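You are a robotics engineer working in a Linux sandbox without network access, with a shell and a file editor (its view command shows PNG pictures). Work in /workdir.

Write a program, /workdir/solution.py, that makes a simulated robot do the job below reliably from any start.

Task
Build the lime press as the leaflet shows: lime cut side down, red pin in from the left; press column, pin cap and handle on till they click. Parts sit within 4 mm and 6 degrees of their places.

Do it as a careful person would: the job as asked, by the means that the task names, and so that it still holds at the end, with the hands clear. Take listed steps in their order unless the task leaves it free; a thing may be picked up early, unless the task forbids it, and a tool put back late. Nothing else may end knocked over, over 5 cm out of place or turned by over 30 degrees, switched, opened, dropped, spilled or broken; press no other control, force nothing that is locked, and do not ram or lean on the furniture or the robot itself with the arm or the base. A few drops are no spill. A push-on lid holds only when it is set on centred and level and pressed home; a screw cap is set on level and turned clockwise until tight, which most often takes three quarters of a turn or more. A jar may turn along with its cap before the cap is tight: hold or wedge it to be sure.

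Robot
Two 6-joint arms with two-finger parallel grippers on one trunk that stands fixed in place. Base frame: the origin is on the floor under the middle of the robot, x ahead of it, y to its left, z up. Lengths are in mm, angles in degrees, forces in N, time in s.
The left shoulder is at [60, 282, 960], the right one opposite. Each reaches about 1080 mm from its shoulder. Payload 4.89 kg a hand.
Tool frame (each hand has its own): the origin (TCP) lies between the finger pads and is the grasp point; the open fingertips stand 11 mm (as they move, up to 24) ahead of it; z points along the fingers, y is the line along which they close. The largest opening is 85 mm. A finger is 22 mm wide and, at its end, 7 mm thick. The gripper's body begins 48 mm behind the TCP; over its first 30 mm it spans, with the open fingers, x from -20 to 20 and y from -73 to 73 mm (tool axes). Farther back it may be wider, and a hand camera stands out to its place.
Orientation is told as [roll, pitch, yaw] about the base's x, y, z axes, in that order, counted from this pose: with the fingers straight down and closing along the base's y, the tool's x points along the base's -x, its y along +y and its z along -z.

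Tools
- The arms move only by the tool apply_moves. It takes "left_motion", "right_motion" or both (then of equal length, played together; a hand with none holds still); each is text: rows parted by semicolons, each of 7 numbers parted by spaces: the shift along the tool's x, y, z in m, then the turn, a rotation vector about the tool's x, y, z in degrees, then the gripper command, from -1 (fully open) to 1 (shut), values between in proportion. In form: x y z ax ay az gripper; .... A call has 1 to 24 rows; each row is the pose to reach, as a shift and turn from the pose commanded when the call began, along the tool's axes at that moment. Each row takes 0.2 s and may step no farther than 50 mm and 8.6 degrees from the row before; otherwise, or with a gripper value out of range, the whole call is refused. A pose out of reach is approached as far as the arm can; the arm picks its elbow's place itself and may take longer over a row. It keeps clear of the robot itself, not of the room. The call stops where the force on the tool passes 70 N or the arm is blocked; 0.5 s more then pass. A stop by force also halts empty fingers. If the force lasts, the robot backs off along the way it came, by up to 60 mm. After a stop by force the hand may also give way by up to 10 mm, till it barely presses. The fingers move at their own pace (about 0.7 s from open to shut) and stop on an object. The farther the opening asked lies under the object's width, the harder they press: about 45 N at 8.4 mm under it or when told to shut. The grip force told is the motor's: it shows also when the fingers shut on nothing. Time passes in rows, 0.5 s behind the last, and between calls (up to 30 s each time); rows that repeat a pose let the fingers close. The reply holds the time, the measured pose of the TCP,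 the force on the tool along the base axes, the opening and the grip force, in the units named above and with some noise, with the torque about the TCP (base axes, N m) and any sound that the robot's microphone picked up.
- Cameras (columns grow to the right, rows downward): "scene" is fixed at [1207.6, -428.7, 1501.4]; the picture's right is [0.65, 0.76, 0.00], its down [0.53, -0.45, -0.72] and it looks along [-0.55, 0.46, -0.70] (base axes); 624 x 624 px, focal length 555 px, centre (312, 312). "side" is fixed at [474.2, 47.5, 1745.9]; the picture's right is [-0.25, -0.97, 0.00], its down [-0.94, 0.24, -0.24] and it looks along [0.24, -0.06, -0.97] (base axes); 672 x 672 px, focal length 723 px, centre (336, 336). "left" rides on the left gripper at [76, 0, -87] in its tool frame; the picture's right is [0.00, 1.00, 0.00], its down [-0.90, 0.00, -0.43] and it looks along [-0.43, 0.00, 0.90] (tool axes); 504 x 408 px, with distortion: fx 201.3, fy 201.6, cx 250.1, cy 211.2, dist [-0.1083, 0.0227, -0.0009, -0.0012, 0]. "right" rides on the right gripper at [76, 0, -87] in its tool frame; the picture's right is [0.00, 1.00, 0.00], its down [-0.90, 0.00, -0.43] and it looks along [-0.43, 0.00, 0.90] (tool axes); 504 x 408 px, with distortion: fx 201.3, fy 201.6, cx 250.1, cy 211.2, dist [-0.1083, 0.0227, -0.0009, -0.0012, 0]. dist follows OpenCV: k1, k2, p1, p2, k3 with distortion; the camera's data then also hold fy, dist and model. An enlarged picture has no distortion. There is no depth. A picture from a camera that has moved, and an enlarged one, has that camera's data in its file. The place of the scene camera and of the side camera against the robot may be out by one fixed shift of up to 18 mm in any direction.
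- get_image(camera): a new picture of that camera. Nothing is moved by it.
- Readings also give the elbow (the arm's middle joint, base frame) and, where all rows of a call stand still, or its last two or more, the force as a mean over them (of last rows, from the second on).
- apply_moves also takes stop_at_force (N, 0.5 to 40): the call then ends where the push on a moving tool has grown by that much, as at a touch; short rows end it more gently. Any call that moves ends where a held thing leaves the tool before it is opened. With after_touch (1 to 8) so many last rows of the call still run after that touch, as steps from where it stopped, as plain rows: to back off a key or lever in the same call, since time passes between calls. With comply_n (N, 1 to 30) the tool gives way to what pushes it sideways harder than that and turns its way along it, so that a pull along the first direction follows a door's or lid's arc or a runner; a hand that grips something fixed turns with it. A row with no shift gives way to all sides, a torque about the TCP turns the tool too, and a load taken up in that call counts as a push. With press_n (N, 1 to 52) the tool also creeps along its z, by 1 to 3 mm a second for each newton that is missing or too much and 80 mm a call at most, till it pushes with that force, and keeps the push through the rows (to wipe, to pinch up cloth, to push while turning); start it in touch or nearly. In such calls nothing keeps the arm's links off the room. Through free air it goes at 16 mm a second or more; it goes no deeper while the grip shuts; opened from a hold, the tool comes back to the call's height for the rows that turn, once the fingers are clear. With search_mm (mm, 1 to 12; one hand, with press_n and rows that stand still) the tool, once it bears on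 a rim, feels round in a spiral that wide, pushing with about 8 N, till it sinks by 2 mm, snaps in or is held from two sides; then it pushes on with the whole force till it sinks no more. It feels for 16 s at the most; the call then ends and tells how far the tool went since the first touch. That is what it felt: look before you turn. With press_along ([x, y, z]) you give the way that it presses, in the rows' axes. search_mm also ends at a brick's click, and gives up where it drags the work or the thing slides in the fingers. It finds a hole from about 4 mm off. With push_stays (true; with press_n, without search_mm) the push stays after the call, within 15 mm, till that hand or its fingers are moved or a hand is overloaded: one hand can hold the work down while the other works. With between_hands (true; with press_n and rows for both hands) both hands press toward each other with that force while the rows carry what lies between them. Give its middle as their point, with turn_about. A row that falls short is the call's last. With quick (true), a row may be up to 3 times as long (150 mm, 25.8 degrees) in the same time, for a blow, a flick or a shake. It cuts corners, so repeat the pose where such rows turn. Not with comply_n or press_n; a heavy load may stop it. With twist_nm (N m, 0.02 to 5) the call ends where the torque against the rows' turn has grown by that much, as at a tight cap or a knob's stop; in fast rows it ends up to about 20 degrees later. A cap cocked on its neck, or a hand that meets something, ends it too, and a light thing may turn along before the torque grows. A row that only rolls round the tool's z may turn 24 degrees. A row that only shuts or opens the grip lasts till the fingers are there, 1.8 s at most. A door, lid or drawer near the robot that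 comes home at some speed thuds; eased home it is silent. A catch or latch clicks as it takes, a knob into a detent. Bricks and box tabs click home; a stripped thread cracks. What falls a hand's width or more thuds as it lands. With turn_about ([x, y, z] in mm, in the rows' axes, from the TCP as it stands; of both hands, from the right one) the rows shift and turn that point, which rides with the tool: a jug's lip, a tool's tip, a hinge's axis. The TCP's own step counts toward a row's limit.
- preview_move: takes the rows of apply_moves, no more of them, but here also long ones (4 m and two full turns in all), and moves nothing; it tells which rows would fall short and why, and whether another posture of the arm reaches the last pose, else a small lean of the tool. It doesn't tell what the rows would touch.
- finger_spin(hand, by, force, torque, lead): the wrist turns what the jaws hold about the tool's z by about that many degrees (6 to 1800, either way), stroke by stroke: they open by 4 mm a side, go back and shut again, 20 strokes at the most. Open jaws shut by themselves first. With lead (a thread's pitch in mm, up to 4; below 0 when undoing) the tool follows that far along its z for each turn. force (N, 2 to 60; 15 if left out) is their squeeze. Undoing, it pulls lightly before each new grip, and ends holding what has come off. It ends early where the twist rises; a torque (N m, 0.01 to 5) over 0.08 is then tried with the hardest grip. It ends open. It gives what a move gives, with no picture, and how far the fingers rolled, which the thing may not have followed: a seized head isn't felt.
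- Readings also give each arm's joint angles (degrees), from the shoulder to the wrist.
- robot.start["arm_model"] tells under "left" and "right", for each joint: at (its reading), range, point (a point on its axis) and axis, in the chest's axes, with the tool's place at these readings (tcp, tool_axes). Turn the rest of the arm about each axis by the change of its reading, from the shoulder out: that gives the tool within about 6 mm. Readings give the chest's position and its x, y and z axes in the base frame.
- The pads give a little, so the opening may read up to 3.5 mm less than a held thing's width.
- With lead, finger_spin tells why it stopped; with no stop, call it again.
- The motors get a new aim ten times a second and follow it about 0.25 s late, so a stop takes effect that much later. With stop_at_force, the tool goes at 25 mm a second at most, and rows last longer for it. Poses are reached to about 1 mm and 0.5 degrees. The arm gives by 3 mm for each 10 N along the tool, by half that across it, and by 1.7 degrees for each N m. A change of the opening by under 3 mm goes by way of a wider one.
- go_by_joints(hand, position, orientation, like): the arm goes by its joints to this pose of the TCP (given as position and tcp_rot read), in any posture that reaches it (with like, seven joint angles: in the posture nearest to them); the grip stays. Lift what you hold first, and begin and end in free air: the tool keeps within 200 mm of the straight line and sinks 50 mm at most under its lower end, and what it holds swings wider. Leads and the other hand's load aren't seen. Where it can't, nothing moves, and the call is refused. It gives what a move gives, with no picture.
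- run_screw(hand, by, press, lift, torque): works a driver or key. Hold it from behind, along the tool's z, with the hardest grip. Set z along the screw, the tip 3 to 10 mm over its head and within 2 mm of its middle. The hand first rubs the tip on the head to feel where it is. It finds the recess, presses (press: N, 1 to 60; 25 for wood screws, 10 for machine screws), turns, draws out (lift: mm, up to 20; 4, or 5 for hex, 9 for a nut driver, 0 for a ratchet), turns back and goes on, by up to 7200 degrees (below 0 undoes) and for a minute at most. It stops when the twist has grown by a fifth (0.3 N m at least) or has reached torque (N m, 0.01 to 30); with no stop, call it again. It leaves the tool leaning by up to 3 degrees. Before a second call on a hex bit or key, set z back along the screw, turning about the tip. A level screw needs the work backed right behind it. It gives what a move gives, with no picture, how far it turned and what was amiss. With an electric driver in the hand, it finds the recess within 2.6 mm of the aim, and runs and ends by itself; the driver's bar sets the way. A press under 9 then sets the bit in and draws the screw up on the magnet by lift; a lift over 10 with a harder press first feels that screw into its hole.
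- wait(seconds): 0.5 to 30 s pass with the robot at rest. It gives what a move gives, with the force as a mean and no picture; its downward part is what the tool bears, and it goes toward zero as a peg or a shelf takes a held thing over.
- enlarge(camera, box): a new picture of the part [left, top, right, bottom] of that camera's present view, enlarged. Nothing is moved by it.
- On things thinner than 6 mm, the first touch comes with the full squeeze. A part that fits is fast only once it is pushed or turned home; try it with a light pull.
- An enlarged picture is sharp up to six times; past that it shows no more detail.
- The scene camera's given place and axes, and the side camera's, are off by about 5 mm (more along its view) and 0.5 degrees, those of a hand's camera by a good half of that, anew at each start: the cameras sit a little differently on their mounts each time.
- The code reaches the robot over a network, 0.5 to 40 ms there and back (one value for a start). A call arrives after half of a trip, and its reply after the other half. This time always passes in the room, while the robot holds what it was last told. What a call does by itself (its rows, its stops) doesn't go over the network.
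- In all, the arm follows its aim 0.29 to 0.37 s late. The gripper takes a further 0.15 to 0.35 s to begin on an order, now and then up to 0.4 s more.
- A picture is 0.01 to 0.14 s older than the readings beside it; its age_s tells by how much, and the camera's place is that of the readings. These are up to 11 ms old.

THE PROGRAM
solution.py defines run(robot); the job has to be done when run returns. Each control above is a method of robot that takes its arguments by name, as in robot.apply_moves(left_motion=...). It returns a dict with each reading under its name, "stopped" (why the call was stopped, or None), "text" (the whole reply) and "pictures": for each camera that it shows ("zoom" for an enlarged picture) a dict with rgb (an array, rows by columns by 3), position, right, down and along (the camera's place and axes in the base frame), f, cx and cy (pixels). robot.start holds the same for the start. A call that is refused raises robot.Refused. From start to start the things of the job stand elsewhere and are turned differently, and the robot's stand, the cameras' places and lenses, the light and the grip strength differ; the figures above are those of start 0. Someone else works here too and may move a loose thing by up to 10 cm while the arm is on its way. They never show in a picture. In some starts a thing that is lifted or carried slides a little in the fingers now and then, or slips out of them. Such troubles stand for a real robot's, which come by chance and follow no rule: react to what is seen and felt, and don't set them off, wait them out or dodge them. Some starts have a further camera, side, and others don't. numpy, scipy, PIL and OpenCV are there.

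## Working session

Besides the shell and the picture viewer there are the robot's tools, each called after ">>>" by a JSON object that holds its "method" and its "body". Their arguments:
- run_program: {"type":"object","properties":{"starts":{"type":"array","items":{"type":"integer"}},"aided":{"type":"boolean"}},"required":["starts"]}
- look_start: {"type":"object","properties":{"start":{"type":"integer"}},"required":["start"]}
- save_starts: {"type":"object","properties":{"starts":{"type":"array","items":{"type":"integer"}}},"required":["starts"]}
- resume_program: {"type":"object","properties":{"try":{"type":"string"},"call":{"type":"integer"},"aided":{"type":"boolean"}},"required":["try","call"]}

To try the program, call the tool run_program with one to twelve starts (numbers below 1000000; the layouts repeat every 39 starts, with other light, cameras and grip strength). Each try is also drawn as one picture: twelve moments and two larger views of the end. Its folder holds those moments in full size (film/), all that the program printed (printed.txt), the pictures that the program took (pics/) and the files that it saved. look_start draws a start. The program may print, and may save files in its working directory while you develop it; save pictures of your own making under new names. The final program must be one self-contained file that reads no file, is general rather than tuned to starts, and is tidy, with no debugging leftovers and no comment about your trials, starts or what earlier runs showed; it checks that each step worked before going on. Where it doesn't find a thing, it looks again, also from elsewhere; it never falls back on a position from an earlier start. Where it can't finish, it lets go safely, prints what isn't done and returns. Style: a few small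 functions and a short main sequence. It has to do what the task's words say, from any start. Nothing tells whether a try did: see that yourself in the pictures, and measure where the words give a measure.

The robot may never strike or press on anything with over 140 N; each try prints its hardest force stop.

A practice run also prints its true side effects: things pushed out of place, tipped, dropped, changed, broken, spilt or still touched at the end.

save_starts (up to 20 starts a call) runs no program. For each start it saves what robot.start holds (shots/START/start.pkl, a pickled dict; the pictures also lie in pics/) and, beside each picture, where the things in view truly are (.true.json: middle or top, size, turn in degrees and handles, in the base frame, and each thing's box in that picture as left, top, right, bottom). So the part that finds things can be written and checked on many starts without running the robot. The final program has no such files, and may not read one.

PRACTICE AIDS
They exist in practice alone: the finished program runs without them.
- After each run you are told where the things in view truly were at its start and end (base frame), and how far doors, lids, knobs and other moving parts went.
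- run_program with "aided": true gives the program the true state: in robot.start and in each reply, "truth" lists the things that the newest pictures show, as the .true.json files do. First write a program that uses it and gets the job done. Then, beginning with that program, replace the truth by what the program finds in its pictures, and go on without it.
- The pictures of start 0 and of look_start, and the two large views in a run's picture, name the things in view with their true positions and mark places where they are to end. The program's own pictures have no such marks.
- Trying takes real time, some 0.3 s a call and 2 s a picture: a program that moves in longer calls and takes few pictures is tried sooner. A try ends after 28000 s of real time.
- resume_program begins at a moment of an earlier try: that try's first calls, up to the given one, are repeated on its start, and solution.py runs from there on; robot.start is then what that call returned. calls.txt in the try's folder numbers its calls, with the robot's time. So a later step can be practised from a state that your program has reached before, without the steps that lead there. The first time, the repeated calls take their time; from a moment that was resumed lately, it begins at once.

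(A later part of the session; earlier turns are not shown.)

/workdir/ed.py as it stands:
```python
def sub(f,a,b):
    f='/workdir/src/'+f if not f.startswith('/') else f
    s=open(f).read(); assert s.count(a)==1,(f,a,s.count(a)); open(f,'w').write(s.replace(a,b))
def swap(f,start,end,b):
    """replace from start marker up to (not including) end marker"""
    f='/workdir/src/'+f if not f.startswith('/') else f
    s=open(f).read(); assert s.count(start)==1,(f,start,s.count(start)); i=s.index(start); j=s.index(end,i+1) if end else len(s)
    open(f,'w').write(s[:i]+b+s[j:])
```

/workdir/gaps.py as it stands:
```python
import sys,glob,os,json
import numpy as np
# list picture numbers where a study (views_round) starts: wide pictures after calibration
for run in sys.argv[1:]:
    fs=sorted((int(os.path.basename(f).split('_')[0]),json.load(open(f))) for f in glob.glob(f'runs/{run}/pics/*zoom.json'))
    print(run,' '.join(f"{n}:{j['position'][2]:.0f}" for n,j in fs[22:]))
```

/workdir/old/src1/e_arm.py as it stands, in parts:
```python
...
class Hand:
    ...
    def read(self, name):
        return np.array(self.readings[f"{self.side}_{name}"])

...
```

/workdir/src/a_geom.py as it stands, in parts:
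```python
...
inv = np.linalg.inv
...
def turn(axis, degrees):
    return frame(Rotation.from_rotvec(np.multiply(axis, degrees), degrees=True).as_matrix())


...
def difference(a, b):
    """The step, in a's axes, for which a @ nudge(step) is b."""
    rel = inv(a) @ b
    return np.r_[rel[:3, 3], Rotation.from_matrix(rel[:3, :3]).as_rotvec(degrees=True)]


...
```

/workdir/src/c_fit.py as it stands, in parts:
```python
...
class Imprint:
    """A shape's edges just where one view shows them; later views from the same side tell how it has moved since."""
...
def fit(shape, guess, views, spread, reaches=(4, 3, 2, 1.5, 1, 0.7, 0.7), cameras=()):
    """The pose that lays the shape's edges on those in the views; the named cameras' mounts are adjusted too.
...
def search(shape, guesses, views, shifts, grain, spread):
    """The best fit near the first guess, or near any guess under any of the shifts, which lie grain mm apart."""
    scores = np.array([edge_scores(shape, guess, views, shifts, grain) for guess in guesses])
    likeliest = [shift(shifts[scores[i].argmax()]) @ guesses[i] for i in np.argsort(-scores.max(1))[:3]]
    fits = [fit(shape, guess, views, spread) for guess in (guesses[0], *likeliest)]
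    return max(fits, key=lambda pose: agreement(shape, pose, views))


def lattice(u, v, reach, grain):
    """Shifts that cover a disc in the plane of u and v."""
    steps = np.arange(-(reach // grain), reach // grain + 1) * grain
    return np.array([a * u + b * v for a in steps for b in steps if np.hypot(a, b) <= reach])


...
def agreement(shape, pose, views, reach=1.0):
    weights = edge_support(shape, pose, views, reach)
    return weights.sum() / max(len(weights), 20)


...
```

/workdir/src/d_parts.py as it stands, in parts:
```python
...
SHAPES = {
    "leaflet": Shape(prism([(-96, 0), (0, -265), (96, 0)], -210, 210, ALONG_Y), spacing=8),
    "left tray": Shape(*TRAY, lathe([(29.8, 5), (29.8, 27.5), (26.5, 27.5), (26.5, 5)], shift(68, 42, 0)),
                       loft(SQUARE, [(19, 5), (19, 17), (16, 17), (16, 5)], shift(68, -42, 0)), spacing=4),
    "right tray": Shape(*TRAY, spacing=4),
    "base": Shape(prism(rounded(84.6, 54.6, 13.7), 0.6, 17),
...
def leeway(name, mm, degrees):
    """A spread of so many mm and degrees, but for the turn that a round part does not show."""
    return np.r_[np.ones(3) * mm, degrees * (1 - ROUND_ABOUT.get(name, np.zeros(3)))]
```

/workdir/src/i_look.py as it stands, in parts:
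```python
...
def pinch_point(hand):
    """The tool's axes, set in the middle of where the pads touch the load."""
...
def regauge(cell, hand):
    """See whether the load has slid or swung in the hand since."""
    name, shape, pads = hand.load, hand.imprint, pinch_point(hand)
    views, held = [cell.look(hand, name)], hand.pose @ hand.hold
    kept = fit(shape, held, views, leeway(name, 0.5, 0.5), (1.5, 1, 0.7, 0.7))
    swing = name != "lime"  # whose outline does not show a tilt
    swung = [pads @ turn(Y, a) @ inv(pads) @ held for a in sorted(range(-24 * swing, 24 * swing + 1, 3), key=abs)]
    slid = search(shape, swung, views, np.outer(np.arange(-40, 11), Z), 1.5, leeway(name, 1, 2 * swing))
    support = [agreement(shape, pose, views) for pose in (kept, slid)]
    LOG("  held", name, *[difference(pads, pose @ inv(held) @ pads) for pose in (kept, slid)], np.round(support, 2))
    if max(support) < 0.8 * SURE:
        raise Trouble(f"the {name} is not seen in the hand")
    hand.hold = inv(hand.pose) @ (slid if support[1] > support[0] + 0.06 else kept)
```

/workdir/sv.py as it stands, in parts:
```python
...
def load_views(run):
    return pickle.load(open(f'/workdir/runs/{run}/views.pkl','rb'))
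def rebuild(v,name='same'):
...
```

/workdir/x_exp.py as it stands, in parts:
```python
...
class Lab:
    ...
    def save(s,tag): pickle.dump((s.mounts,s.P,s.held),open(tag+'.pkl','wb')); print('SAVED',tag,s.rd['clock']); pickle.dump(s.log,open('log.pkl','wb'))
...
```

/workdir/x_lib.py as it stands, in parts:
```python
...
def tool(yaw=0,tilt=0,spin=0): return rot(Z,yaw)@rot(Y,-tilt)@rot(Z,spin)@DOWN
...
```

```bash
cd /workdir && sed -n '/^def edge_equations/,$p' src/c_fit.py; grep -n "def leeway" -A10 src/*.py; grep -n "^class Imprint" -A25 src/*.py | head -5; grep -n "views.pkl" -B12 -A6 src/*.py *.py | head -90; cat sv.py | head -30; ls runs/*/views.pkl | wc -l; nproc
```

```text
def edge_equations(view, shape, pose, reach):
    """Per edge point: its miss (mm), its weight, and the miss's slopes by the pose and by the camera's mount."""
    points, pixels, normals = view.outline(shape, pose)
    if not len(points):
        return np.zeros(0), np.zeros(0), np.zeros((0, 6)), np.zeros((0, 6))
    scale, to_camera = view.scale(pose), inv(view.pose) @ pose
    reach = max(reach * scale, 2.0)
    miss, sure = view.nearest_edges(pixels, normals, reach)
    local = apply(to_camera, points)
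    pulls = np.c_[normals, -(normals * local[:, :2]).sum(1) / local[:, 2]] * view.f / local[:, 2:] / scale
    weight = sure / (1 + (miss / (0.4 * reach)) ** 2)
    return miss / scale, weight, motion_terms(points, pulls @ to_camera[:3, :3]), -motion_terms(local, pulls)


def fit(shape, guess, views, spread, reaches=(4, 3, 2, 1.5, 1, 0.7, 0.7), cameras=()):
    """The pose that lays the shape's edges on those in the views; the named cameras' mounts are adjusted too.

    The spread tells how far (mm, degrees, own axes) the guess may be off.
    """
    pose, mounts = guess, views[0].mounts
    prior = 1 / np.maximum(np.concatenate([spread, *[MOUNT_SPREAD] * len(cameras)]), 1e-3) ** 2
    for reach in reaches:
        lhs, rhs = np.diag(prior), prior * np.concatenate([difference(pose, guess), *[-mounts[c] for c in cameras]])
        for view in views:
            miss, weight, by_pose, by_mount = edge_equations(view, shape, pose, reach)
            slopes = np.hstack([by_pose] + [by_mount * (view.camera == c) for c in cameras])
            weighted = slopes.T * weight / EDGE_NOISE ** 2
            lhs, rhs = lhs + weighted @ slopes, rhs + weighted @ miss
        steps = np.linalg.solve(lhs, rhs).reshape(-1, 6)
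        pose = pose @ nudge(steps[0])
        for camera, step in zip(cameras, steps[1:]):
            mounts[camera] += step
    return pose


def edge_scores(shape, pose, views, shifts, grain):
    """For each shift (n x 3, base frame) of the pose, roughly how well the views show the shape's edges there."""
    total, count = np.zeros(len(shifts)), 20
    for view in views:
        points, _, normals = view.outline(shape, pose, 200)
        if len(points):
            points, (nx, ny) = apply(pose, points), normals.T
            field = view.edge_field(max(1, round(0.7 * grain * view.scale(pose))))
            found = sample(field, view.project(points + shifts[:, None]))
            total += np.minimum(found[..., 0] * (nx * nx - ny * ny) + found[..., 1] * 2 * nx * ny, 1).sum(1)
            count += len(points)
    return total / count


def search(shape, guesses, views, shifts, grain, spread):
    """The best fit near the first guess, or near any guess under any of the shifts, which lie grain mm apart."""
    scores = np.array([edge_scores(shape, guess, views, shifts, grain) for guess in guesses])
    likeliest = [shift(shifts[scores[i].argmax()]) @ guesses[i] for i in np.argsort(-scores.max(1))[:3]]
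    fits = [fit(shape, guess, views, spread) for guess in (guesses[0], *likeliest)]
    return max(fits, key=lambda pose: agreement(shape, pose, views))


def lattice(u, v, reach, grain):
    """Shifts that cover a disc in the plane of u and v."""
    steps = np.arange(-(reach // grain), reach // grain + 1) * grain
    return np.array([a * u + b * v for a in steps for b in steps if np.hypot(a, b) <= reach])


def edge_support(shape, pose, views, reach=1.0):
    """For each of the shape's visible edge points, how well the views show it where the pose puts it (0 to 1)."""
    return np.concatenate([edge_equations(view, shape, pose, reach)[1] for view in views])


def agreement(shape, pose, views, reach=1.0):
    weights = edge_support(shape, pose, views, reach)
    return weights.sum() / max(len(weights), 20)


MOUNT_SPREAD = np.array([2.5, 2.5, 5.0, 0.3, 0.3, 0.3])
EDGE_NOISE = 2.5
EDGE_CONTRAST = 0.12

WOOD = (-0.3, -0.76)
COLOURS = {  # by a view's tints, each less the wood's
    "wood": lambda g, b, r: (abs(g) < 0.08) & (abs(b) < 0.2),
    "paper": lambda g, b, r: (g > 0.2) | (b > 0.45),
    "beige": lambda g, b, r: (abs(g - 0.145) < 0.075) & (abs(b - 0.31) < 0.14),
    "grey": lambda g, b, r: (abs(g - 0.27) < 0.14) & (b > 0.47) & (r > -1),
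    "black": lambda g, b, r: (abs(g - 0.25) < 0.2) & (b > 0.35) & (r < -0.7),
    "green": lambda g, b, r: (g > 0.42) | (abs(g - 0.29) < 0.05) & (abs(b - 0.38) < 0.1) & (r > -0.3),  # or lime flesh
    "yellow": lambda g, b, r: (abs(g) < 0.25) & (b < -0.55),
    "red": lambda g, b, r: 0.4 * b - g > 0.28,
    "brown": lambda g, b, r: abs(0.4 * b - g - 0.2) < 0.12,
}
src/d_parts.py:129:def leeway(name, mm, degrees):
src/d_parts.py-130-    """A spread of so many mm and degrees, but for the turn that a round part does not show."""
src/d_parts.py-131-    return np.r_[np.ones(3) * mm, degrees * (1 - ROUND_ABOUT.get(name, np.zeros(3)))]
src/c_fit.py:88:class Imprint:
src/c_fit.py-89-    """A shape's edges just where one view shows them; later views from the same side tell how it has moved since."""
src/c_fit.py-90-
src/c_fit.py-91-    def __init__(self, shape, pose, view):
src/c_fit.py-92-        points, pixels, normals = view.outline(shape, pose)
jv.py-1-"""jumps of things between logged views"""
jv.py-2-import sys,pickle,glob,numpy as np
jv.py-3-np.set_printoptions(precision=0,suppress=True)
jv.py:4:for f in sorted(sum([glob.glob(f'runs/{r}*/views.pkl') for r in sys.argv[1:]],[])):
jv.py-5-    try: V=pickle.load(open(f,'rb'))
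jv.py-6-    except Exception: continue
jv.py-7-    out=[]
jv.py-8-    for a,b in zip(V,V[1:]):
jv.py-9-        for k,t in b.get('truth',{}).items():
jv.py-10-            o=a['truth'].get(k)
--
st.py-1-"""cell from a run's last view: state(run,start,clock)"""
st.py-2-from t9 import *
st.py-3-def state(run,clock=1e9):
st.py:4:    V=[v for v in pickle.load(open(f'runs/{run}/views.pkl','rb')) if v['clock']<=clock]
st.py-5-    c=Cell(R); P={}
st.py-6-    for v in V: P.update(v['things'])
st.py-7-    c.places=P; c.table=P['base'][2,3]
st.py-8-    for h in c.hands.values(): h.wall=P['left tray'][1,3]-195-600
st.py-9-    first={}
st.py-10-    for v in V[::-1]: first.update(v['things'])
--
sv.py-1-"""show logged views: sv.py run t0 t1 [scale]"""
sv.py-2-import sys
sv.py-3-from dev import *
sv.py-4-def load_views(run):
sv.py:5:    return pickle.load(open(f'/workdir/runs/{run}/views.pkl','rb'))
sv.py-6-def rebuild(v,name='same'):
sv.py-7-    name=v['name'] if name=='same' else name
sv.py-8-    p={**v['pic'],'rgb':cv2.imdecode(v['pic']['rgb'],1)[...,::-1].copy()}
sv.py-9-    view=View(v['side'],p,v['mounts'],v.get('woods',{s:WOOD for s in SIDES}))
sv.py-10-    other='left' if v['side']=='right' else 'right'
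sv.py-11-    bodies=[(hand_shape(round(v['hands'][other][1])),v['hands'][other][0])]+[(SHAPES[n],q) for n,q in v['things'].items() if name and n!=name]
--
tv.py-1-import sys,pickle,numpy as np
tv.py:2:V=pickle.load(open(f'runs/{sys.argv[1]}/views.pkl','rb'))
tv.py-3-names=sys.argv[4:]
tv.py-4-for v in V:
tv.py-5-    if float(sys.argv[2])<=v['clock']<=float(sys.argv[3]):
tv.py-6-        print('%.0f'%v['clock'],v['name'],' | '.join('%s %s y%s t%s'%(k[-6:],t['centre'],t['yaw'],t['tilt']) for k,t in v['truth'].items() if any(n in k for n in names)))
--
x_log.py-45-def run(robot):
x_log.py-46-    import sys,io
x_log.py-47-    out=sys.stdout; f=open('log.txt','w')
x_log.py-48-    class Tee:
x_log.py-49-        def write(s,t):
x_log.py-50-            f.write(t); f.flush()
x_log.py-51-            if sys._getframe(1).f_code.co_name!='LOG': out.write(t)
x_log.py-52-        def flush(s): pass
x_log.py-53-    sys.stdout=Tee()
x_log.py-54-    try: _run(Spy(robot))
x_log.py-55-    except Exception: print(traceback.format_exc()[-1200:])
x_log.py-56-    finally:
x_log.py:57:        print('clock %.0f cpu %.0f'%(DEV['clock'],time.process_time())); sys.stdout=out; pickle.dump(DEV['views'],open('views.pkl','wb'))
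"""show logged views: sv.py run t0 t1 [scale]"""
import sys
from dev import *
def load_views(run):
    return pickle.load(open(f'/workdir/runs/{run}/views.pkl','rb'))
def rebuild(v,name='same'):
    name=v['name'] if name=='same' else name
    p={**v['pic'],'rgb':cv2.imdecode(v['pic']['rgb'],1)[...,::-1].copy()}
    view=View(v['side'],p,v['mounts'],v.get('woods',{s:WOOD for s in SIDES}))
    other='left' if v['side']=='right' else 'right'
    bodies=[(hand_shape(round(v['hands'][other][1])),v['hands'][other][0])]+[(SHAPES[n],q) for n,q in v['things'].items() if name and n!=name]
    screens=[apply(q,s.triangles) for s,q in bodies if view.covers(view.project(apply(q,s.cloud))).any()]
    hp,g=v['hands'][v['side']]
    view.screens=np.concatenate([apply(hp,hand_shape(round(g)).triangles[:FINGER_TRIANGLES]),*screens])
    return view
if __name__=='__main__':
    V=load_views(sys.argv[1]); t0,t1=map(float,sys.argv[2:4]); ims=[]
    for i,v in enumerate(V):
        if t0<=v['clock']<=t1:
            view=rebuild(v)
            im=draw(view,[(SHAPES[v['name']],v['things'][v['name']])] if v['name'] else [],k=1)
            a=np.array(im); cv2.putText(a,'%d t=%.0f %s %s'%(i,v['clock'],v['side'],v['name']),(4,14),0,.5,(0,0,255),1)
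            ims.append(a)
    cols=int(sys.argv[4]) if len(sys.argv)>4 else 3
    h=max(a.shape[0] for a in ims); w=max(a.shape[1] for a in ims)
    rows=(len(ims)+cols-1)//cols
    M=np.zeros((rows*h,cols*w,3),np.uint8)
    for i,a in enumerate(ims): M[i//cols*h:i//cols*h+a.shape[0],i%cols*w:i%cols*w+a.shape[1]]=a
    s=min(1,1600/M.shape[1]); M=cv2.resize(M,None,fx=s,fy=s,interpolation=cv2.INTER_AREA)
    Image.fromarray(M).save('v/sv.png'); print(len(ims),M.shape)
142
2
```

```bash
cd /workdir && cat > /tmp/h.py <<'E'
import glob,re,numpy as np
rows=[]
for f in sorted(glob.glob('runs/0[345]*/log.txt')):
    L=open(f).read().split('\n')
    for i,l in enumerate(L):
        m=re.search(r'held (\w+) \[(.*?)\] \[(.*?)\] \[(.*?)\]',l)
        if m:
            k,s,u=[np.array(m[j].split(),float) for j in (2,3,4)]
            rows.append((f.split('/')[1],m[1],k,s,u,l))
print(len(rows))
for r in rows:
    if r[0]>='040' and r[4][1]>r[4][0]+0.06 and max(abs(r[3][[3,5]]))>0.9: print(r[0],r[5][:150])
E
python3 /tmp/h.py | tail -60
```

```text
903
048_start507  210   held bracket [ 0.1 -0.1  0.  -0.  -0.1 -0.1] [-0.3  0.   0.8 -0.4 -5.2 -1.5] [0.27 0.42]
052_start624  211   held bracket [ 0.  -0.1  0.  -0.  -0.1  0. ] [ 0.3 -0.4 -0.3 -1.7 -0.1 -1.2] [0.27 0.46]
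052_start624  437   held bracket [-0.  -0.  -0.  -0.1 -0.1  0. ] [ 0.1  0.3 -0.3 -1.5  0.  -1.1] [0.24 0.45]
```

```bash
cd /workdir && sed -n 1,44p x_log.py; sed -n 88,108p src/c_fit.py; cat dev.py | head -20; ls -t *.py | head -30; grep -ln "regauge\|Imprint" *.py; grep -n "def look" -A14 src/g_cell.py
```

```text
# ---- development hooks
import pickle, time, traceback
np.set_printoptions(precision=1,suppress=True,linewidth=200)
NAMES={'base':'press base','column':'press column','beaker':'juice beaker','bracket':'ring bracket','funnel':'press funnel','strainer':'press strainer','lime':'key lime half','lever':'press lever','pin':'pivot pin','cap':'pin cap','handle':'lever handle','left tray':'left press parts tray','right tray':'right press parts tray','leaflet':'lime press leaflet'}
TMAX=1800
DEV={'truth':{},'clock':0,'views':[],'calls':0}
def LOG(*a): print('%4.0f'%DEV['clock'],*[('['+' '.join('%.2f'%v for v in x)+']') if isinstance(x,np.ndarray) and len(x)==2 else x for x in a])
def SAY(h,tag,*a):
    r=h.link.readings; k=h.side
    LOG('  ',tag,k[0],*a,'F',r[k+'_ft_force'],'gap',r[k+'_finger_gap'],(r['stopped'] or '')[:60],[l[:120] for l in r['text'].split('\n') if not l.startswith(('left_','right_','left joints','right joints','chest','clock','stopped in'))] or '','#%d'%DEV['calls'])
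def TRUTH(cell,name):
    t=DEV['truth'].get(NAMES[name])
    if t:
        p=cell.places[name]; pts=SHAPES[name].points; c=apply(p,(pts.min(0)+pts.max(0))/2); per=180 if name in('column','right tray','cap','handle') else 360
        a=(heading(p[:3,0] if name not in('pin','cap') else -np.cross(Z,p[:3,1]))-t['yaw']-(-90 if name in('pin','cap') else 90)+per/2)%per-per/2
        LOG('     vs truth',name,c-t['centre'],'' if LOOKS[name].headings==ROUND else round(a),'tilt',t['tilt'])
class Spy:
    def __init__(s,r): s.r=r; s.start=r.start; s.Refused=r.Refused
    def __getattr__(s,n):
        def call(**k):
            out=getattr(s.r,n)(**k); DEV['calls']+=1; DEV['clock']=out.get('clock',DEV['clock']); DEV['truth'].update({t['name']:t for t in out.get('truth',[])})
            if DEV['clock']>TMAX: raise RuntimeError('dev time cap')
            if n=='apply_moves':
                for l in out['text'].split('\n'):
                    if l.startswith('heard') and l!='heard: snap': LOG('   !',l,'#%d'%DEV['calls'])
                if out['stopped'] and 'left the tool' in out['stopped']:
                    side='left' if '(left' in out['stopped'] else 'right'
                    LOG('   ! DROP at',out[side+'_position'],out[side+'_finger_gap'])
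                    if DEV['truth']:
                        old=dict(DEV['truth']); s.r.wait(seconds=2); DEV['calls']+=2
                        for t in s.r.get_image(camera='scene').get('truth',[]):
                            DEV['truth'][t['name']]=t; o=old.get(t['name'])
                            if not o or norm(np.subtract(o['centre'],t['centre']))>1.5 or abs(o['tilt']-t['tilt'])>2: LOG('   ! now',t['name'],t['centre'],'yaw',t['yaw'],'tilt',t['tilt'],'was',o and o['centre'])
                if out['stopped'] and 'as much as was asked' not in out['stopped']: LOG('   !',out['stopped'][:200],'#%d'%DEV['calls'])
            return out
        return call
_view=Cell.view
def _logged_view(self,hand,picture,name=None):
    DEV['views'].append(dict(side=hand.side,name=name,pic={**picture,'rgb':cv2.imencode('.jpg',picture['rgb'][...,::-1],[1,97])[1]},things=self.things(),load=hand.load,woods=dict(self.woods),mounts={k:v.copy() for k,v in self.mounts.items()},hands={k:(h.pose,h.gap) for k,h in self.hands.items()},clock=DEV['clock'],call=DEV['calls'],truth=dict(DEV['truth'])))
    return _view(self,hand,picture,name)
Cell.view=_logged_view
_run=run
class Imprint:
    """A shape's edges just where one view shows them; later views from the same side tell how it has moved since."""

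    def __init__(self, shape, pose, view):
        points, pixels, normals = view.outline(shape, pose)
        miss, sure = view.nearest_edges(pixels, normals, view.scale(pose))
        to_camera = inv(view.pose) @ pose
        offsets = normals * miss[:, None] * apply(to_camera, points)[:, 2:] / view.f
        self.points = (points + offsets @ to_camera[:2, :3])[sure > 0.3]
        self.tangents = (normals[:, ::-1] * (1, -1) @ to_camera[:2, :3])[sure > 0.3]

    def edges(self, eye, screens, most):
        return self.points, self.tangents


def sample(image, pixels):
    grid = pixels.astype(np.float32)
    return cv2.remap(image, grid[..., 0], grid[..., 1], cv2.INTER_LINEAR, borderMode=cv2.BORDER_REPLICATE)


def motion_terms(levers, pulls):
import glob, json, pickle, os
from PIL import Image
def load_src(names=None):
    G=globals()
    for f in sorted(glob.glob('/workdir/src/*.py')):
        if names is None or os.path.basename(f)[0] in names: exec(compile(open(f).read(),f,'exec'),G)
LOG=print
load_src()
np.set_printoptions(precision=2,suppress=True,linewidth=160)
def pic(path):
    p=json.load(open(path[:-4]+'.json')); p['rgb']=np.array(Image.open(path).convert('RGB')); return p
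def draw(view,items,k=2,crop=None):
    im=cv2.resize(view.rgb,None,fx=k,fy=k,interpolation=cv2.INTER_CUBIC)
    allp=[]
    for shape,pose in items:
        _,px,_=view.outline(shape,pose); allp.append(px)
        for u in (px+.5)*k-.5: cv2.circle(im,(int(round(u[0]*8)),int(round(u[1]*8))),8,(255,0,255),-1,cv2.LINE_AA,3)
    im=Image.fromarray(im)
    if crop is not None and len(np.vstack(allp)):
        a=np.vstack(allp)*k; im=im.crop((*(a.min(0)-crop).astype(int),*(a.max(0)+crop).astype(int)))
solution.py
rp.py
ends.py
lv.py
rg.py
x_drop.py
st.py
t9.py
mock.py
x_log.py
gaps.py
pm.py
lint.py
x_front.py
tf.py
sv.py
e17.py
e16.py
t10.py
ft.py
fv.py
fs.py
e14.py
jv.py
e13.py
x_aid.py
t13.py
e12.py
ed.py
t12.py
e14.py
mock.py
rg.py
solution.py
70:    def look(self, hand, name):
71-        return self.view(hand, hand.picture(apply(self.things()[name], SHAPES[name].points)), name)
72-
73-    def obstacles(self, hand):
74-        """Points on the other hand and on all things but this hand's load."""
75-        other = self.other(hand)
76-        things = {name: pose for name, pose in self.things().items() if name != hand.load}
77-        return np.vstack([apply(other.pose, hand_shape(round(other.gap)).cloud), *clouds(things)])
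78-
79-    def clearances(self, hand, pose, boxes, obstacles):
80-        """How near each of the boxes (in the tool frame), and last the wrist, comes to the obstacles or the table."""
81-        local = apply(inv(pose), obstacles)
82-        lowest = pose[2, 3] + (boxes * pose[2, :3]).min(1).sum(1) - self.table
83-        wrist = min(norm(obstacles[::5] - joint, axis=1).min() for joint in wrist_joints(hand.side, pose)) - 65
84-        return np.r_[np.minimum(box_distances(local, boxes), lowest), wrist]
```

```bash
cd /workdir && cat rg.py; cat > rg2.py <<'E'
from sv import *
import multiprocessing as mp
def mk(v):
    w=rebuild(v); w.tool=v['hands'][v['side']][0]; return w
def slid_old(name,shape,pads,held,views):
    swing=name!='lime'
    swung=[pads@turn(Y,a)@inv(pads)@held for a in sorted(range(-24*swing,24*swing+1,3),key=abs)]
    return search(shape,swung,views,np.outer(np.arange(-40,11),Z),1.5,leeway(name,1,2*swing))
def slid_new(name,shape,pads,held,views):
    swing=name!='lime'; across=pads[:3,1]
    swung=[pads@turn(Y,a)@inv(pads)@held for a in sorted(range(-24*swing,24*swing+1,3),key=abs)]
    shifts=np.array([up*Z+aside*across for up in range(-40,11) for aside in (0,-1.5,1.5)])
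    return search(shape,swung,views,shifts,1.5,leeway(name,1,swing*(0.5+1.5*abs(across@held[:3,:3]))))
def job(run):
    try: V=load_views(run)
    except Exception: return []
    out=[]; imp=None
    for v in V:
        if not v.get('load'): imp=None; continue
        if v['name']!=v['load']: continue
        name=v['load']; tool,gap=v['hands'][v['side']]; views=[mk(v)]
        if imp is None:
            held=search(SHAPES[name],[v['things'][name]],views,lattice(tool[:3,0],tool[:3,1],1.5,.5),1,leeway(name,.7,.5))
            hold=inv(tool)@held; imp=Imprint(SHAPES[name],held,views[0]); first=True; continue
        if not first: continue
        first=False
        h=type('H',(),dict(hold=hold,load=name,gap=gap,pose=tool))
        try: pads=pinch_point(h)
        except Trouble: continue
        held=tool@hold
        kept=fit(imp,held,views,leeway(name,.5,.5),(1.5,1,.7,.7))
        P=[kept]+[f(name,imp,pads,held,views) for f in (slid_old,slid_new)]
        out.append((run,v['clock'],name,[difference(pads,p@inv(held)@pads) for p in P],[agreement(imp,p,views) for p in P]))
    return out
if __name__=='__main__':
    runs=sorted(p.split('/')[1] for a in sys.argv[1:] for p in glob.glob(f'runs/{a}*/views.pkl'))
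    with mp.Pool(2) as pool: R=sum(pool.map(job,runs,1),[])
    pickle.dump(R,open('/tmp/rg2.pkl','wb')); np.set_printoptions(precision=1); print(len(R))
    for run,t,name,D,S in R:
        o,n=[i if S[i]>S[0]+.06 else 0 for i in (1,2)]
        if o or n: print(run[:3],run[9:],int(t),name,'old',D[o],'new',D[n],'%.2f %.2f %.2f'%tuple(S),'<<<' if abs(D[o]-D[n]).max()>.8 else '')
E
time OMP_NUM_THREADS=1 OPENBLAS_NUM_THREADS=1 timeout 500 python3 rg2.py 052 048 047 045 044 043
```

```text
"""replay regauge: pairs of (gauge view, regauge view)"""
from sv import *
import dev,time
def pairs(run):
    V=load_views(run); g=None
    for v in V:
        if v['load'] and v['name']==v['load']:
            if g is None or g['load']!=v['load'] or not prev['load']: g=v
            else: yield g,v
        prev=v
class H: pass
def setup(g,v):
    name=g['load']; shape=SHAPES[name]; tool=g['hands'][g['side']][0]; gv=rebuild(g)
    held=search(shape,[g['things'][name]],[gv],lattice(tool[:3,0],tool[:3,1],1.5,.5),1,leeway(name,.7,.5))
    h=H(); h.load=name; h.imprint=Imprint(shape,held,gv); h.pose,h.gap=v['hands'][v['side']]; h.hold=inv(h.pose)@v['things'][name]; h.first=inv(tool)@held
    return h,gv,held,rebuild(v)
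371
043 157 188 column old [-0.1  1.3 -0.1  0.3  0.1  0.3] new [-0.   1.3 -0.1  0.   0.1 -0. ] 0.18 0.56 0.57 
043 157 245 beaker old [ 1.7  0.1  4.   0.3 -0.3 -0.1] new [ 1.5 -0.   4.1  0.  -0.1 -0. ] 0.22 0.65 0.63 
043 157 308 bracket old [-1.1 -0.6 -0.7 -0.1  0.1  0. ] new [-1.1 -0.6 -0.7 -0.   0.1  0. ] 0.48 0.67 0.67 
043 157 548 bracket old [-1.3 -0.2 -0.7 -0.1  0.2 -0. ] new [-1.3 -0.2 -0.7 -0.   0.2 -0. ] 0.47 0.67 0.67 
043 157 727 bracket old [-0.8 -0.3 -0.4 -0.1  0.   0. ] new [-0.8 -0.3 -0.4 -0.   0.   0. ] 0.61 0.67 0.67 
043 159 1167 cap old [-0.4 -0.1 -0.3 -0.   0.3 -0.1] new [-0.4 -0.1 -0.3 -0.   0.3 -0. ] 0.50 0.66 0.66 
043 159 1243 handle old [ 0.2  0.4  0.3 -0.  -0.3  0.3] new [ 0.2  0.4  0.3 -0.  -0.3  0.1] 0.65 0.71 0.72 
043 167 175 column old [ 9.8 -0.8 16.  -0.4 -0.1  0.3] new [ 9.8 -0.7 16.  -0.4 -0.1  0.2] 0.22 0.60 0.58 
043 167 446 lime old [ 0.2  0.2  0.1  0.  -0.  -0. ] new [ 0.2  0.2  0.1  0.  -0.  -0. ] 0.65 0.72 0.72 
043 168 163 column old [-1.   0.9  0.3  0.2  0.5  0.1] new [-1.   0.9  0.3  0.1  0.5 -0. ] 0.42 0.58 0.58 
043 168 268 bracket old [ 0.1 -0.2  0.7 -0.2 -2.8  0.1] new [ 0.1 -0.2  0.7 -0.  -2.8  0.1] 0.31 0.63 0.63 
043 168 334 funnel old [ 0.7 -0.8 -0.4  0.  -1.5 -0.1] new [ 0.7 -0.8 -0.4  0.  -1.5 -0. ] 0.33 0.64 0.63 
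043 168 620 lime old [-0.1 -0.4 -0.  -0.   0.   0. ] new [-0.1 -0.4 -0.  -0.   0.   0. ] 0.53 0.69 0.69 
043 186 290 bracket old [-0.4  1.  -0.2  0.2  0.1 -0. ] new [-0.5  1.1 -0.   0.1  0.1 -0.1] 0.60 0.73 0.73 
043 186 589 pin old [ 0.   0.4  0.1 -0.   0.1 -0.1] new [ 0.   0.4  0.1 -0.   0.1 -0. ] 0.61 0.68 0.68 
043 187 298 bracket old [ 0.  -0.1  0.3 -0.6 -2.2 -0.2] new [ 0.  -0.1  0.3 -0.1 -2.2 -0.1] 0.40 0.53 0.51 
043 187 496 funnel old [ 0.7  0.2  0.6 -0.  -0.   0. ] new [ 0.7  0.2  0.6 -0.  -0.   0. ] 0.68 0.74 0.74 
043 187 554 strainer old [-1.   0.6 -0.3  0.3  0.5  0. ] new [-1.   0.6 -0.3  0.   0.5  0. ] 0.36 0.66 0.65 
043 187 790 lime old [-0.3  0.2 -0.1  0.   0.   0. ] new [-0.3  0.2 -0.1  0.   0.   0. ] 0.71 0.77 0.77 
043 190 138 column old [-0.  -0.6  0.2 -0.1  0.1 -0.1] new [-0.1 -0.7  0.3 -0.1  0.2 -0. ] 0.49 0.54 0.55 
043 190 629 handle old [-0.3  0.3 -0.3  0.   0.1  0.3] new [-0.3  0.3 -0.3  0.   0.1  0.1] 0.58 0.65 0.64 
043 28 306 funnel old [ 1.9 -0.   1.8  0.2  0.8 -0. ] new [ 1.9 -0.1  1.8  0.   0.8 -0. ] 0.22 0.52 0.52 
043 28 650 lever old [ 0.  -0.2  0.9  0.5 -3.  -0. ] new [ 0.  -0.1  0.9  0.  -3.  -0.1] 0.43 0.56 0.56 
043 28 825 handle old [-0.3 -0.2 -1.3 -0.   0.1  0. ] new [-0.3 -0.2 -1.3 -0.   0.1  0. ] 0.47 0.67 0.67 
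047 397 210 bracket old [-1.6  1.6  6.4  0.2 -1.1  0.5] new [-0.9  2.   5.  -0.2 -0.9  0.2] 0.18 0.53 0.64 <<<
047 397 473 strainer old [ 0.3 -0.4  1.3 -0.1  3.5  0. ] new [ 0.2 -0.4  1.4 -0.   3.5  0. ] 0.36 0.67 0.68 
047 397 515 lime old [-0.2  0.3 -0.2  0.   0.   0. ] new [-0.2  0.3 -0.2  0.   0.   0. ] 0.57 0.72 0.72 
047 397 707 pin old [0.2 0.1 0.7 0.  0.1 0. ] new [0.2 0.1 0.7 0.  0.1 0. ] 0.62 0.75 0.75 
047 397 764 cap old [ 0.  -0.3  0.1 -0.1 -0.1 -0.2] new [ 0.  -0.3  0.1 -0.  -0.1 -0. ] 0.52 0.60 0.60 
047 441 302 funnel old [-0.2 -0.8 -0.3 -0.1 -0.1  0.2] new [-0.2 -0.7 -0.3 -0.  -0.1  0. ] 0.55 0.67 0.67 
047 441 833 pin old [-0.1  0.3 -0.1  0.  -0.1  0. ] new [-0.1  0.3 -0.1  0.  -0.1  0. ] 0.68 0.76 0.76 
047 441 881 cap old [-0.3 -0.3 -0.7 -0.1 -3.2 -0.2] new [-0.2 -0.3 -0.1 -0.   0.1 -0. ] 0.53 0.65 0.65 <<<
047 443 168 beaker old [ 1.3  0.3  3.2  0.1 -0.6 -0. ] new [ 1.3  0.3  3.2  0.  -0.6 -0. ] 0.19 0.63 0.63 
047 443 227 bracket old [-1.7  0.6 -0.6 -0.3 -0.5 -0.3] new [-1.8  0.6 -0.5 -0.1  0.3 -0.2] 0.28 0.65 0.67 
047 443 386 funnel old [-1.4 -0.1 -0.5 -0.   0.6 -0. ] new [-1.4 -0.1 -0.5 -0.   0.6 -0. ] 0.29 0.68 0.68 
047 446 342 beaker old [ 0.1  1.   0.2  0.2  0.4 -0.2] new [ 0.1  1.1  0.2 -0.   0.3  0. ] 0.56 0.71 0.73 
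047 446 491 strainer old [-0.2  0.8 -0.   0.2  0.3  0. ] new [-0.2  0.8 -0.  -0.   0.3  0. ] 0.61 0.71 0.71 
047 446 702 cap old [-0.6  0.5 -1.   0.1 -2.8  0.2] new [-0.6  0.5 -1.   0.  -2.8  0. ] 0.35 0.66 0.66 
047 447 405 column old [ 0.9  0.1  2.2  0.2  0.  -0.4] new [ 0.9  0.1  2.2  0.2 -0.  -0.2] 0.29 0.56 0.55 
047 447 664 funnel old [-2.1  0.4 -0.8  0.2  1.3  0.1] new [-2.1  0.4 -0.8  0.   1.4  0. ] 0.23 0.62 0.62 
047 447 840 pin old [-0.1 -0.3 -0.1 -0.1 -0.  -0.1] new [-0.1 -0.3 -0.1 -0.  -0.  -0. ] 0.62 0.70 0.70 
047 449 107 column old [ 1.2 -0.1 -0.4  0.  -0.4  0. ] new [ 1.2 -0.1 -0.4 -0.  -0.4  0. ] 0.46 0.58 0.58 
047 449 158 beaker old [-0.1 -0.8  0.1 -0.2  0.   0.1] new [-0.  -0.8  0.1 -0.1  0.1  0. ] 0.63 0.71 0.72 
047 449 364 lime old [ 0.1  0.3 -0.   0.  -0.   0. ] new [ 0.1  0.3 -0.   0.  -0.   0. ] 0.57 0.65 0.65 
047 453 737 funnel old [-0.3  0.4  0.3 -0.2  3.2  0. ] new [-0.3  0.4  0.3 -0.1  3.2  0. ] 0.39 0.70 0.70 
047 453 829 lime old [-0.2  0.2 -0.1  0.   0.   0. ] new [-0.2  0.2 -0.1  0.   0.   0. ] 0.71 0.77 0.77 
047 453 1021 pin old [ 0.3  0.2  0.2 -0.  -0.2 -0. ] new [ 0.3  0.2  0.2 -0.  -0.2 -0. ] 0.56 0.66 0.66 
047 464 273 column old [ 0.5 -0.3 -1.2  0.  -0.7 -0. ] new [ 0.6 -0.3 -1.2  0.  -0.7 -0. ] 0.45 0.53 0.52 
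047 465 106 column old [ 0.9  1.  -0.4  0.2 -0.3  0.3] new [ 1.2  1.1 -0.6 -0.1 -0.4  0. ] 0.26 0.51 0.55 
047 465 282 funnel old [ 0.8  0.4  0.6  0.1  0.  -0.1] new [ 0.8  0.4  0.6  0.  -0.  -0. ] 0.54 0.85 0.85 
047 467 497 lime old [-0.1 -0.4  0.1 -0.   0.  -0. ] new [-0.1 -0.4  0.1 -0.   0.  -0. ] 0.60 0.72 0.72 
047 467 699 handle old [-0.1 -0.2 -0.1 -0.   0.  -0.1] new [-0.1 -0.4 -0.2  0.   0.  -0. ] 0.65 0.70 0.71 
048 507 108 column old [ 0.4 -0.3  0.   0.   0.1  0.1] new [ 0.5 -0.3 -0.   0.   0.  -0. ] 0.44 0.51 0.53 
048 507 210 bracket old [ 0.8 -0.2  0.6  0.2 -0.5 -1. ] new [ 1.4 -0.3  0.6  0.1 -0.6 -0.4] 0.25 0.55 0.55 
048 507 388 bracket old [ 1.1 -0.1  0.9 -0.1 -0.  -0.8] new [ 1.5 -0.1  0.7 -0.   0.  -0.3] 0.26 0.56 0.56 
048 507 545 bracket old [ 0.7 -0.3  0.4  0.4 -0.6 -1.1] new [ 1.3 -0.5  0.7  0.1 -0.3 -0.4] 0.24 0.51 0.50 
048 507 755 strainer old [ 0.   0.7  0.1  0.1  0.3 -0. ] new [ 0.   0.7  0.1  0.   0.3 -0. ] 0.66 0.74 0.74 
048 507 1489 pin old [-0.1  0.3 -0.1 -0.   0.3 -0. ] new [-0.1  0.3 -0.1 -0.   0.3 -0. ] 0.67 0.75 0.75 
048 507 1718 cap old [-0.1  0.7 -0.1  0.2 -2.8  0.5] new [ 0.   1.1  0.  -0.  -0.1 -0. ] 0.40 0.55 0.57 <<<
048 509 111 column old [-1.4  0.8  0.1  0.1  0.4  0.5] new [-1.4  0.9  0.1 -0.   0.4  0.1] 0.18 0.44 0.45 
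048 509 305 funnel old [-0.4  0.8 -0.5  0.3  0.   0. ] new [-0.4  0.7 -0.5  0.1  0.   0. ] 0.58 0.66 0.67 
048 509 400 lime old [-0.3  0.1  1.   0.   0.  -0. ] new [-0.3  0.1  1.   0.   0.  -0. ] 0.60 0.74 0.74 
048 509 437 lever old [-0.3  0.1  0.9  0.3  0.  -0.1] new [-0.4  0.1  0.8  0.   0.2 -0.1] 0.50 0.58 0.58 
048 509 871 cap old [ 0.3  0.2  0.3  0.1 -0.5  0.1] new [ 0.3  0.2  0.3  0.  -0.5  0. ] 0.50 0.64 0.63 
048 514 211 bracket old [ 1.2 -0.5 -0.   0.  -0.5  0.4] new [ 1.4 -0.5 -0.1 -0.  -0.6  0.2] 0.48 0.62 0.64 
048 514 312 strainer old [ 0.4 -0.2  0.5 -0.1  0.3  0. ] new [ 0.4 -0.2  0.5 -0.   0.3  0. ] 0.67 0.75 0.75 
048 514 353 lime old [ 0.3 -0.5  0.3 -0.  -0.  -0. ] new [ 0.3 -0.5  0.3 -0.  -0.  -0. ] 0.54 0.74 0.74 
048 514 500 pin old [-0.3 -0.1 -0.7 -0.   0.  -0.1] new [-0.3 -0.  -0.3 -0.  -0.  -0. ] 0.62 0.73 0.72 
048 516 196 bracket old [ 0.6 -1.3  0.3  0.1  0.   0.1] new [ 0.5 -1.4  0.6  0.1  0.   0. ] 0.47 0.72 0.73 
048 516 340 lime old [-0.2 -0.4 -0.  -0.   0.   0. ] new [-0.2 -0.4 -0.  -0.   0.   0. ] 0.51 0.66 0.66 
048 516 663 pin old [-0.2  0.3 -0.2 -0.  -0.  -0. ] new [-0.2  0.3 -0.2 -0.  -0.  -0. ] 0.58 0.68 0.67 
048 520 106 column old [ 0.2  0.2  0.7  0.1  0.1 -0.2] new [ 0.3  0.2  0.7  0.1  0.1 -0.1] 0.51 0.58 0.57 
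048 520 343 lime old [-0.3 -0.2 -0.2 -0.   0.   0. ] new [-0.3 -0.2 -0.2 -0.   0.   0. ] 0.54 0.64 0.64 
048 520 674 lime old [ 0.1 -0.4  0.1 -0.   0.   0. ] new [ 0.1 -0.4  0.1 -0.   0.   0. ] 0.55 0.66 0.66 
048 521 103 column old [ 0.3 -0.4  0.3 -0.1  0.  -0. ] new [ 0.3 -0.4  0.3 -0.1  0.  -0. ] 0.52 0.59 0.59 
048 521 208 bracket old [-0.3 -1.3 -0.3 -0.2  0.  -0.1] new [-0.5 -1.4 -0.1 -0.1  0.1 -0. ] 0.49 0.69 0.69 
048 522 110 column old [-0.4  1.4  0.3  0.2  0.   0.2] new [-0.4  1.4  0.3  0.1  0.   0. ] 0.23 0.69 0.71 
048 522 350 lime old [-0.1  0.5 -0.1  0.   0.   0. ] new [-0.1  0.5 -0.1  0.   0.   0. ] 0.60 0.77 0.77 
048 527 111 column old [ 0.9  0.1  4.7  0.2  0.2 -0.3] new [ 0.9  0.1  4.6  0.2  0.2 -0.1] 0.25 0.43 0.43 
048 527 796 lime old [ 0.2  0.3  0.2  0.  -0.   0. ] new [ 0.2  0.3  0.2  0.  -0.   0. ] 0.61 0.70 0.70 
048 542 107 column old [ 0.6 -0.2  0.6 -0.2 -0.1  0.2] new [ 0.6 -0.2  0.6 -0.1 -0.1  0. ] 0.34 0.44 0.44 
048 542 2141 pin old [-0.   0.5  0.  -0.   0.  -0. ] new [-0.   0.5  0.  -0.   0.  -0. ] 0.51 0.66 0.66 
048 543 108 column old [ 0.7 -1.2 -0.3 -0.4 -0.3 -0.3] new [ 0.7 -1.2 -0.3 -0.2 -0.3  0. ] 0.26 0.47 0.48 
052 622 273 funnel old [ 0.5  0.3  0.8  0.  -0.1 -0. ] new [ 0.5  0.3  0.8  0.  -0.1 -0. ] 0.51 0.71 0.71 
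052 622 363 lime old [ 0.1  0.3  0.2  0.  -0.   0. ] new [ 0.1  0.3  0.2  0.  -0.   0. ] 0.65 0.73 0.73 
052 622 451 pin old [-0.3 -0.1 -0.3  0.   0.   0. ] new [-0.3 -0.1 -0.3  0.   0.   0. ] 0.65 0.78 0.77 
052 624 211 bracket old [ 0.2 -0.4 -0.3 -1.7 -0.1 -1.3] new [ 0.9  2.5 -1.2  0.2 -0.2  0.1] 0.26 0.45 0.61 <<<
052 624 437 bracket old [ 0.1  0.3 -0.3 -1.5  0.1 -1.1] new [ 0.7  2.4 -1.1  0.3 -0.   0.1] 0.25 0.44 0.58 <<<
052 624 646 bracket old [-0.2  1.2 -0.5 -0.6  0.2 -0.2] new [-0.   2.2 -0.7  0.1 -0.2  0.1] 0.21 0.49 0.61 <<<
052 624 795 lime old [-0.1  0.2  0.9  0.   0.   0. ] new [-0.1  0.2  0.9  0.   0.   0. ] 0.64 0.74 0.74 
052 624 942 cap old [-0.1  0.3 -0.1  0.1  0.1  0.2] new [-0.1  0.3 -0.1  0.   0.1  0. ] 0.61 0.70 0.69 
052 624 1008 handle old [-0.3  0.3 -0.3 -0.   0.2  0.2] new [-0.3  0.3 -0.3 -0.   0.2  0.1] 0.61 0.68 0.69 
052 626 117 column old [-0.2  0.8  0.   0.3  0.   0.1] new [-0.2  0.8  0.   0.2  0.   0. ] 0.34 0.55 0.55 
052 626 160 beaker old [ 0.7 -0.2  1.9 -0.   0.2  0. ] new [ 0.7 -0.2  1.9 -0.   0.2  0. ] 0.27 0.79 0.79 
052 626 615 lime old [-0.3  0.1 -0.2  0.   0.   0. ] new [-0.3  0.1 -0.2  0.   0.   0. ] 0.68 0.79 0.79 
052 626 696 pin old [-0.2 -0.2 -0.1 -0.  -0.  -0. ] new [-0.2 -0.2 -0.1 -0.  -0.  -0. ] 0.56 0.63 0.62 
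real	0m36.811s
user	1m8.219s
sys	0m1.797s
```

```bash
cd /workdir && cat > /tmp/p.py <<'E'
from ed import *
sub('i_look.py','''    slid = search(shape, swung, views, np.outer(np.arange(-40, 11), Z), 1.5, leeway(name, 1, 2 * swing))
''','''    shifts = np.array([up * Z + aside * pads[:3, 1] for up in range(-40, 11) for aside in (0, -1.5, 1.5)])
    play = 0.5 + 1.5 * abs(pads[:3, 1] @ held[:3, :3])  # it turns easily only about the line between the pads
    slid = search(shape, swung, views, shifts, 1.5, leeway(name, 1, swing * play))
''')
E
python3 - < /tmp/p.py; grep -n "beaker" runs/052_start626/log.txt | head -3 >/dev/null; awk '/gauged beaker/{f=1} f' runs/052_start626/log.txt | cut -c1-170 | head -40; grep -n "studied\|find " runs/052_start626/log.txt | tail -12 | cut -c1-140; python3 gaps.py 051_start622 | head -40;  python3 gaps.py 051_start626 | head -40
```

```text
 154   gauged beaker [-1.3 -1.  -0.4  0.   0.  -0. ] 0.38
 160   held beaker [ 0.1 -0.1  0.  -0.  -0.   0. ] [ 0.7 -0.2  1.9 -0.   0.2  0. ] [0.27 0.79]
 165    feel r [0.  0.6 3. ] F [-0.3, 0.5, 0.7] gap 49.4 stopped in row 7 (right hand): the force on the tool changed  #84
 167    press 2 r [0.  0.6 2.9] F [0.5, -0.5, 2.0] gap 49.4   #85
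 174   seen beaker [ -1.2  -0.4  -0.4   0.3   0.3 -15. ] [0.25 0.32]
Trouble: the beaker is not seen in its place.
 224 find beaker [(0.24, 0.46), (0.05, 0.18), (0.04, 0.17), (0.05, 0.14)]
 224 studied beaker [743.8 -50.  782.1] up [ 0.1 -0.   1. ] 0.59
 280 find beaker [(0.21, 0.38), (0.03, 0.13)]
 280 studied beaker [743.7 -49.8 781.7] up [-0.1  0.1  1. ] 0.54
 280      vs truth beaker [-0.3 -0.8  0.7]  tilt 8
 280 plan beaker ('left', 1.7, 12)
 299   seen base [-0.4  1.   0.2 -0.   0.  -0.3] [0.49 0.64]
 299      vs truth base [-0.7  0.5  0.2] 0 tilt 0
 304   seen beaker [-0.3  0.5  0.2 -0.4 -0.5  0. ] [0.64 0.61]
 304      vs truth beaker [-0.8 -0.1  1. ]  tilt 8
 304 plan beaker ('left', 1.5, 13)
 308   confirm beaker [-0.1  0.1  0.   0.  -0.  -0. ] 0.65
 311    at l [-0.1  1.5 -1.1  0.1  0.2 -0. ] F [-0.1, 0.1, 0.3] gap 62.4   #149
 312    shut l F [-0.4, -2.8, 1.7] gap 49.5   #150
 312   gauged beaker [-0.4  1.  -0.4 -0.1 -0.1  0. ] 0.64
 316   held beaker [ 0.3 -0.2  0.2 -0.1 -0.1  0. ] [ 0.3 -0.2  0.3 -0.1 -0.   0. ] [0.85 0.87]
 321    feel l [ 0.5  0.1 -0.3] F [0.9, -0.6, 0.9] gap 49.5 stopped in row 8 (left hand): the force on the tool changed   #156
 323    press 2 l [ 0.5  0.1 -0.3] F [-0.3, 0.7, 3.3] gap 49.5   #157
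 330   seen beaker [-1.1  0.1  0.4  0.4  0.4 14.7] [0.38 0.58]
 330      vs truth beaker [-0.1  0.6  1. ]  tilt 0
 330 plan bracket ('left', 1.1, 10)
 335   seen column [ 0.1 -0.2 -0.5 -0.1 -0.  -0. ] [0.48 0.45]
 335      vs truth column [-0.5 -0.   0.4] 0 tilt 0
 340   seen bracket [-1.   0.8  2.4  0.2 -0.  -0.4] [0.52 0.46]
 340      vs truth bracket [-1.1  0.4  0.1] 0 tilt 0
 340 plan bracket ('left', 1.1, 10)
 342   confirm bracket [-0.   0.2 -0.1 -0.  -0.1 -0. ] 0.51
 346    at l [-1.4  0.   0.4  0.2  0.2  0.4] F [-0.7, 0.3, -0.5] gap 52.6   #174
 347    shut l F [-1.3, -0.3, 0.0] gap 39.3   #175
 347   gauged bracket [ 0.4  0.7  0.2  0.1 -0.3  0. ] 0.52
 354   held bracket [-0.3  0.1 -0.1  0.   0.2  0. ] [-0.3  0.1 -0.1  0.   0.3  0. ] [0.57 0.58]
 359    feel l [ 0.5  0.3 62.9] F [-0.6, 0.2, -0.9] gap 39.3 stopped in row 9 (left hand): the force on the tool changed   #182
 364    press 4 l [ 0.1  0.2 45.1] F [-4.0, 1.8, 0.4] gap 39.3   #183
 369    press 4 l [-0.1  0.4 14.7] F [-1.3, -0.3, -0.9] gap 39.3   #184
24:  74 find beaker [(0.31, 0.59), (0.17, 0.48), (0.06, 0.28), (0.08, 0.23)]
26:  74 find strainer [(0.47, 0.78)]
28:  74 find column [(0.34, 0.59), (0.1, 0.18)]
30:  74 find cap [(0.34, 0.37)]
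61: 224 find beaker [(0.24, 0.46), (0.05, 0.18), (0.04, 0.17), (0.05, 0.14)]
62: 224 studied beaker [743.8 -50.  782.1] up [ 0.1 -0.   1. ] 0.59
63: 280 find beaker [(0.21, 0.38), (0.03, 0.13)]
64: 280 studied beaker [743.7 -49.8 781.7] up [-0.1  0.1  1. ] 0.54
134: 529 find lime [(0.61, 0.75)]
135: 529 studied lime [ 722.4 -458.8  752.4] up [-0.1  0.   1. ] 0.59
136: 584 find lime [(0.57, 0.76)]
137: 584 studied lime [ 722.  -458.1  753.1] up [-0.   0.1  1. ] 0.47
051_start622 54:978 57:977 59:1011 62:1010 64:1010 68:938 72:990 88:900 90:901 93:909 95:908 97:906 101:862 105:905 115:913 117:914 121:1038 123:1039 126:915 128:914 130:913 134:869 137:1028 149:1017 151:1017 153:930 155:930 158:923 160:919 162:920 165:874 169:920 176:933 179:934 182:992 184:993 187:917 189:918 191:917 194:871 198:985 205:1006 207:1006 210:998 212:999 214:911 216:911 218:912 221:865 225:989 232:1011 235:1011 237:1031 239:1031 241:1001 243:915 245:914 248:868 252:1018 265:1023 267:1025 270:977 272:974 274:858 277:857 279:859 282:815 285:936 296:979 298:976 301:964 303:964 306:856 308:855 310:858 318:962 320:964 322:859 325:859 328:990 330:1000 332:1049 334:1002 336:1032 340:994 342:1001 344:1049 346:1001 348:1032 352:992 354:1000 356:1048 358:1002 360:1033 363:991 366:1001 368:1049 370:1001 372:1032 375:966 377:967 379:858 381:860 384:860 387:815 390:937 412:1001 414:1001 416:905 418:903 420:907 424:863 427:978
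051_start626 54:962 57:962 59:998 62:996 64:996 68:926 78:991 80:1000 83:1048 85:1000 88:1031 92:990 94:1000 97:1047 99:1000 101:1030 105:991 107:998 110:1047 112:1000 114:1032 118:990 120:1000 123:1049 125:999 127:1030 131:966 133:964 135:998 138:999 140:997 143:925 147:977 164:901 166:901 168:909 170:908 172:895 176:851 179:888 187:896 189:896 192:1026 194:1025 197:899 199:898 201:900 204:854 207:1014 222:1002 224:1003 226:975 228:973 231:917 233:916 235:920 238:873 241:962 251:977 253:978 257:981 259:981 261:903 263:902 265:898 268:856 272:971 279:989 281:989 283:984 285:983 287:895 290:895 292:909 295:865 298:987 307:1012 309:1011 311:1030 313:1030 315:960 317:914 319:916 322:870 325:1019 337:1023 339:1024 342:974 344:978 347:857 349:856 351:860 359:979 361:977 363:862 365:860 367:990 370:999 372:1048 374:998 376:1032 379:990 381:999 383:1049 386:1001 388:1033 391:991 393:998 395:1047 397:1001 399:1030 403:994 405:1001 407:1050 409:1002 411:1033 414:975 417:976 419:886 421:880 423:879 426:836 429:937 442:976 444:975 447:966 449:966 451:861 453:859 455:858 458:813 461:940 485:999 487:999 490:907 492:905 494:906 497:861 500:974
```

```bash
cd /workdir && cat > /tmp/m.py <<'E'
from PIL import Image,ImageDraw
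items=[('051_start622',n) for n in (306,308,310,322,325,328,332,379,384,387)]+[('051_start626',n) for n in (347,349,351,363,365,367,372,419,423,426)]
W,H=300,243; im=Image.new('RGB',(W*5,H*4))
for i,(r,n) in enumerate(items):
    t=Image.open(f'runs/{r}/pics/{n:03d}_zoom.png').convert('RGB').resize((W,H)); ImageDraw.Draw(t).text((4,4),f'{r[-3:]} {n}',fill=(255,255,0)); im.paste(t,(i%5*W,i//5*H))
im.save('v/pm.png')
E
python3 /tmp/m.py
```

```text
(no output)
```

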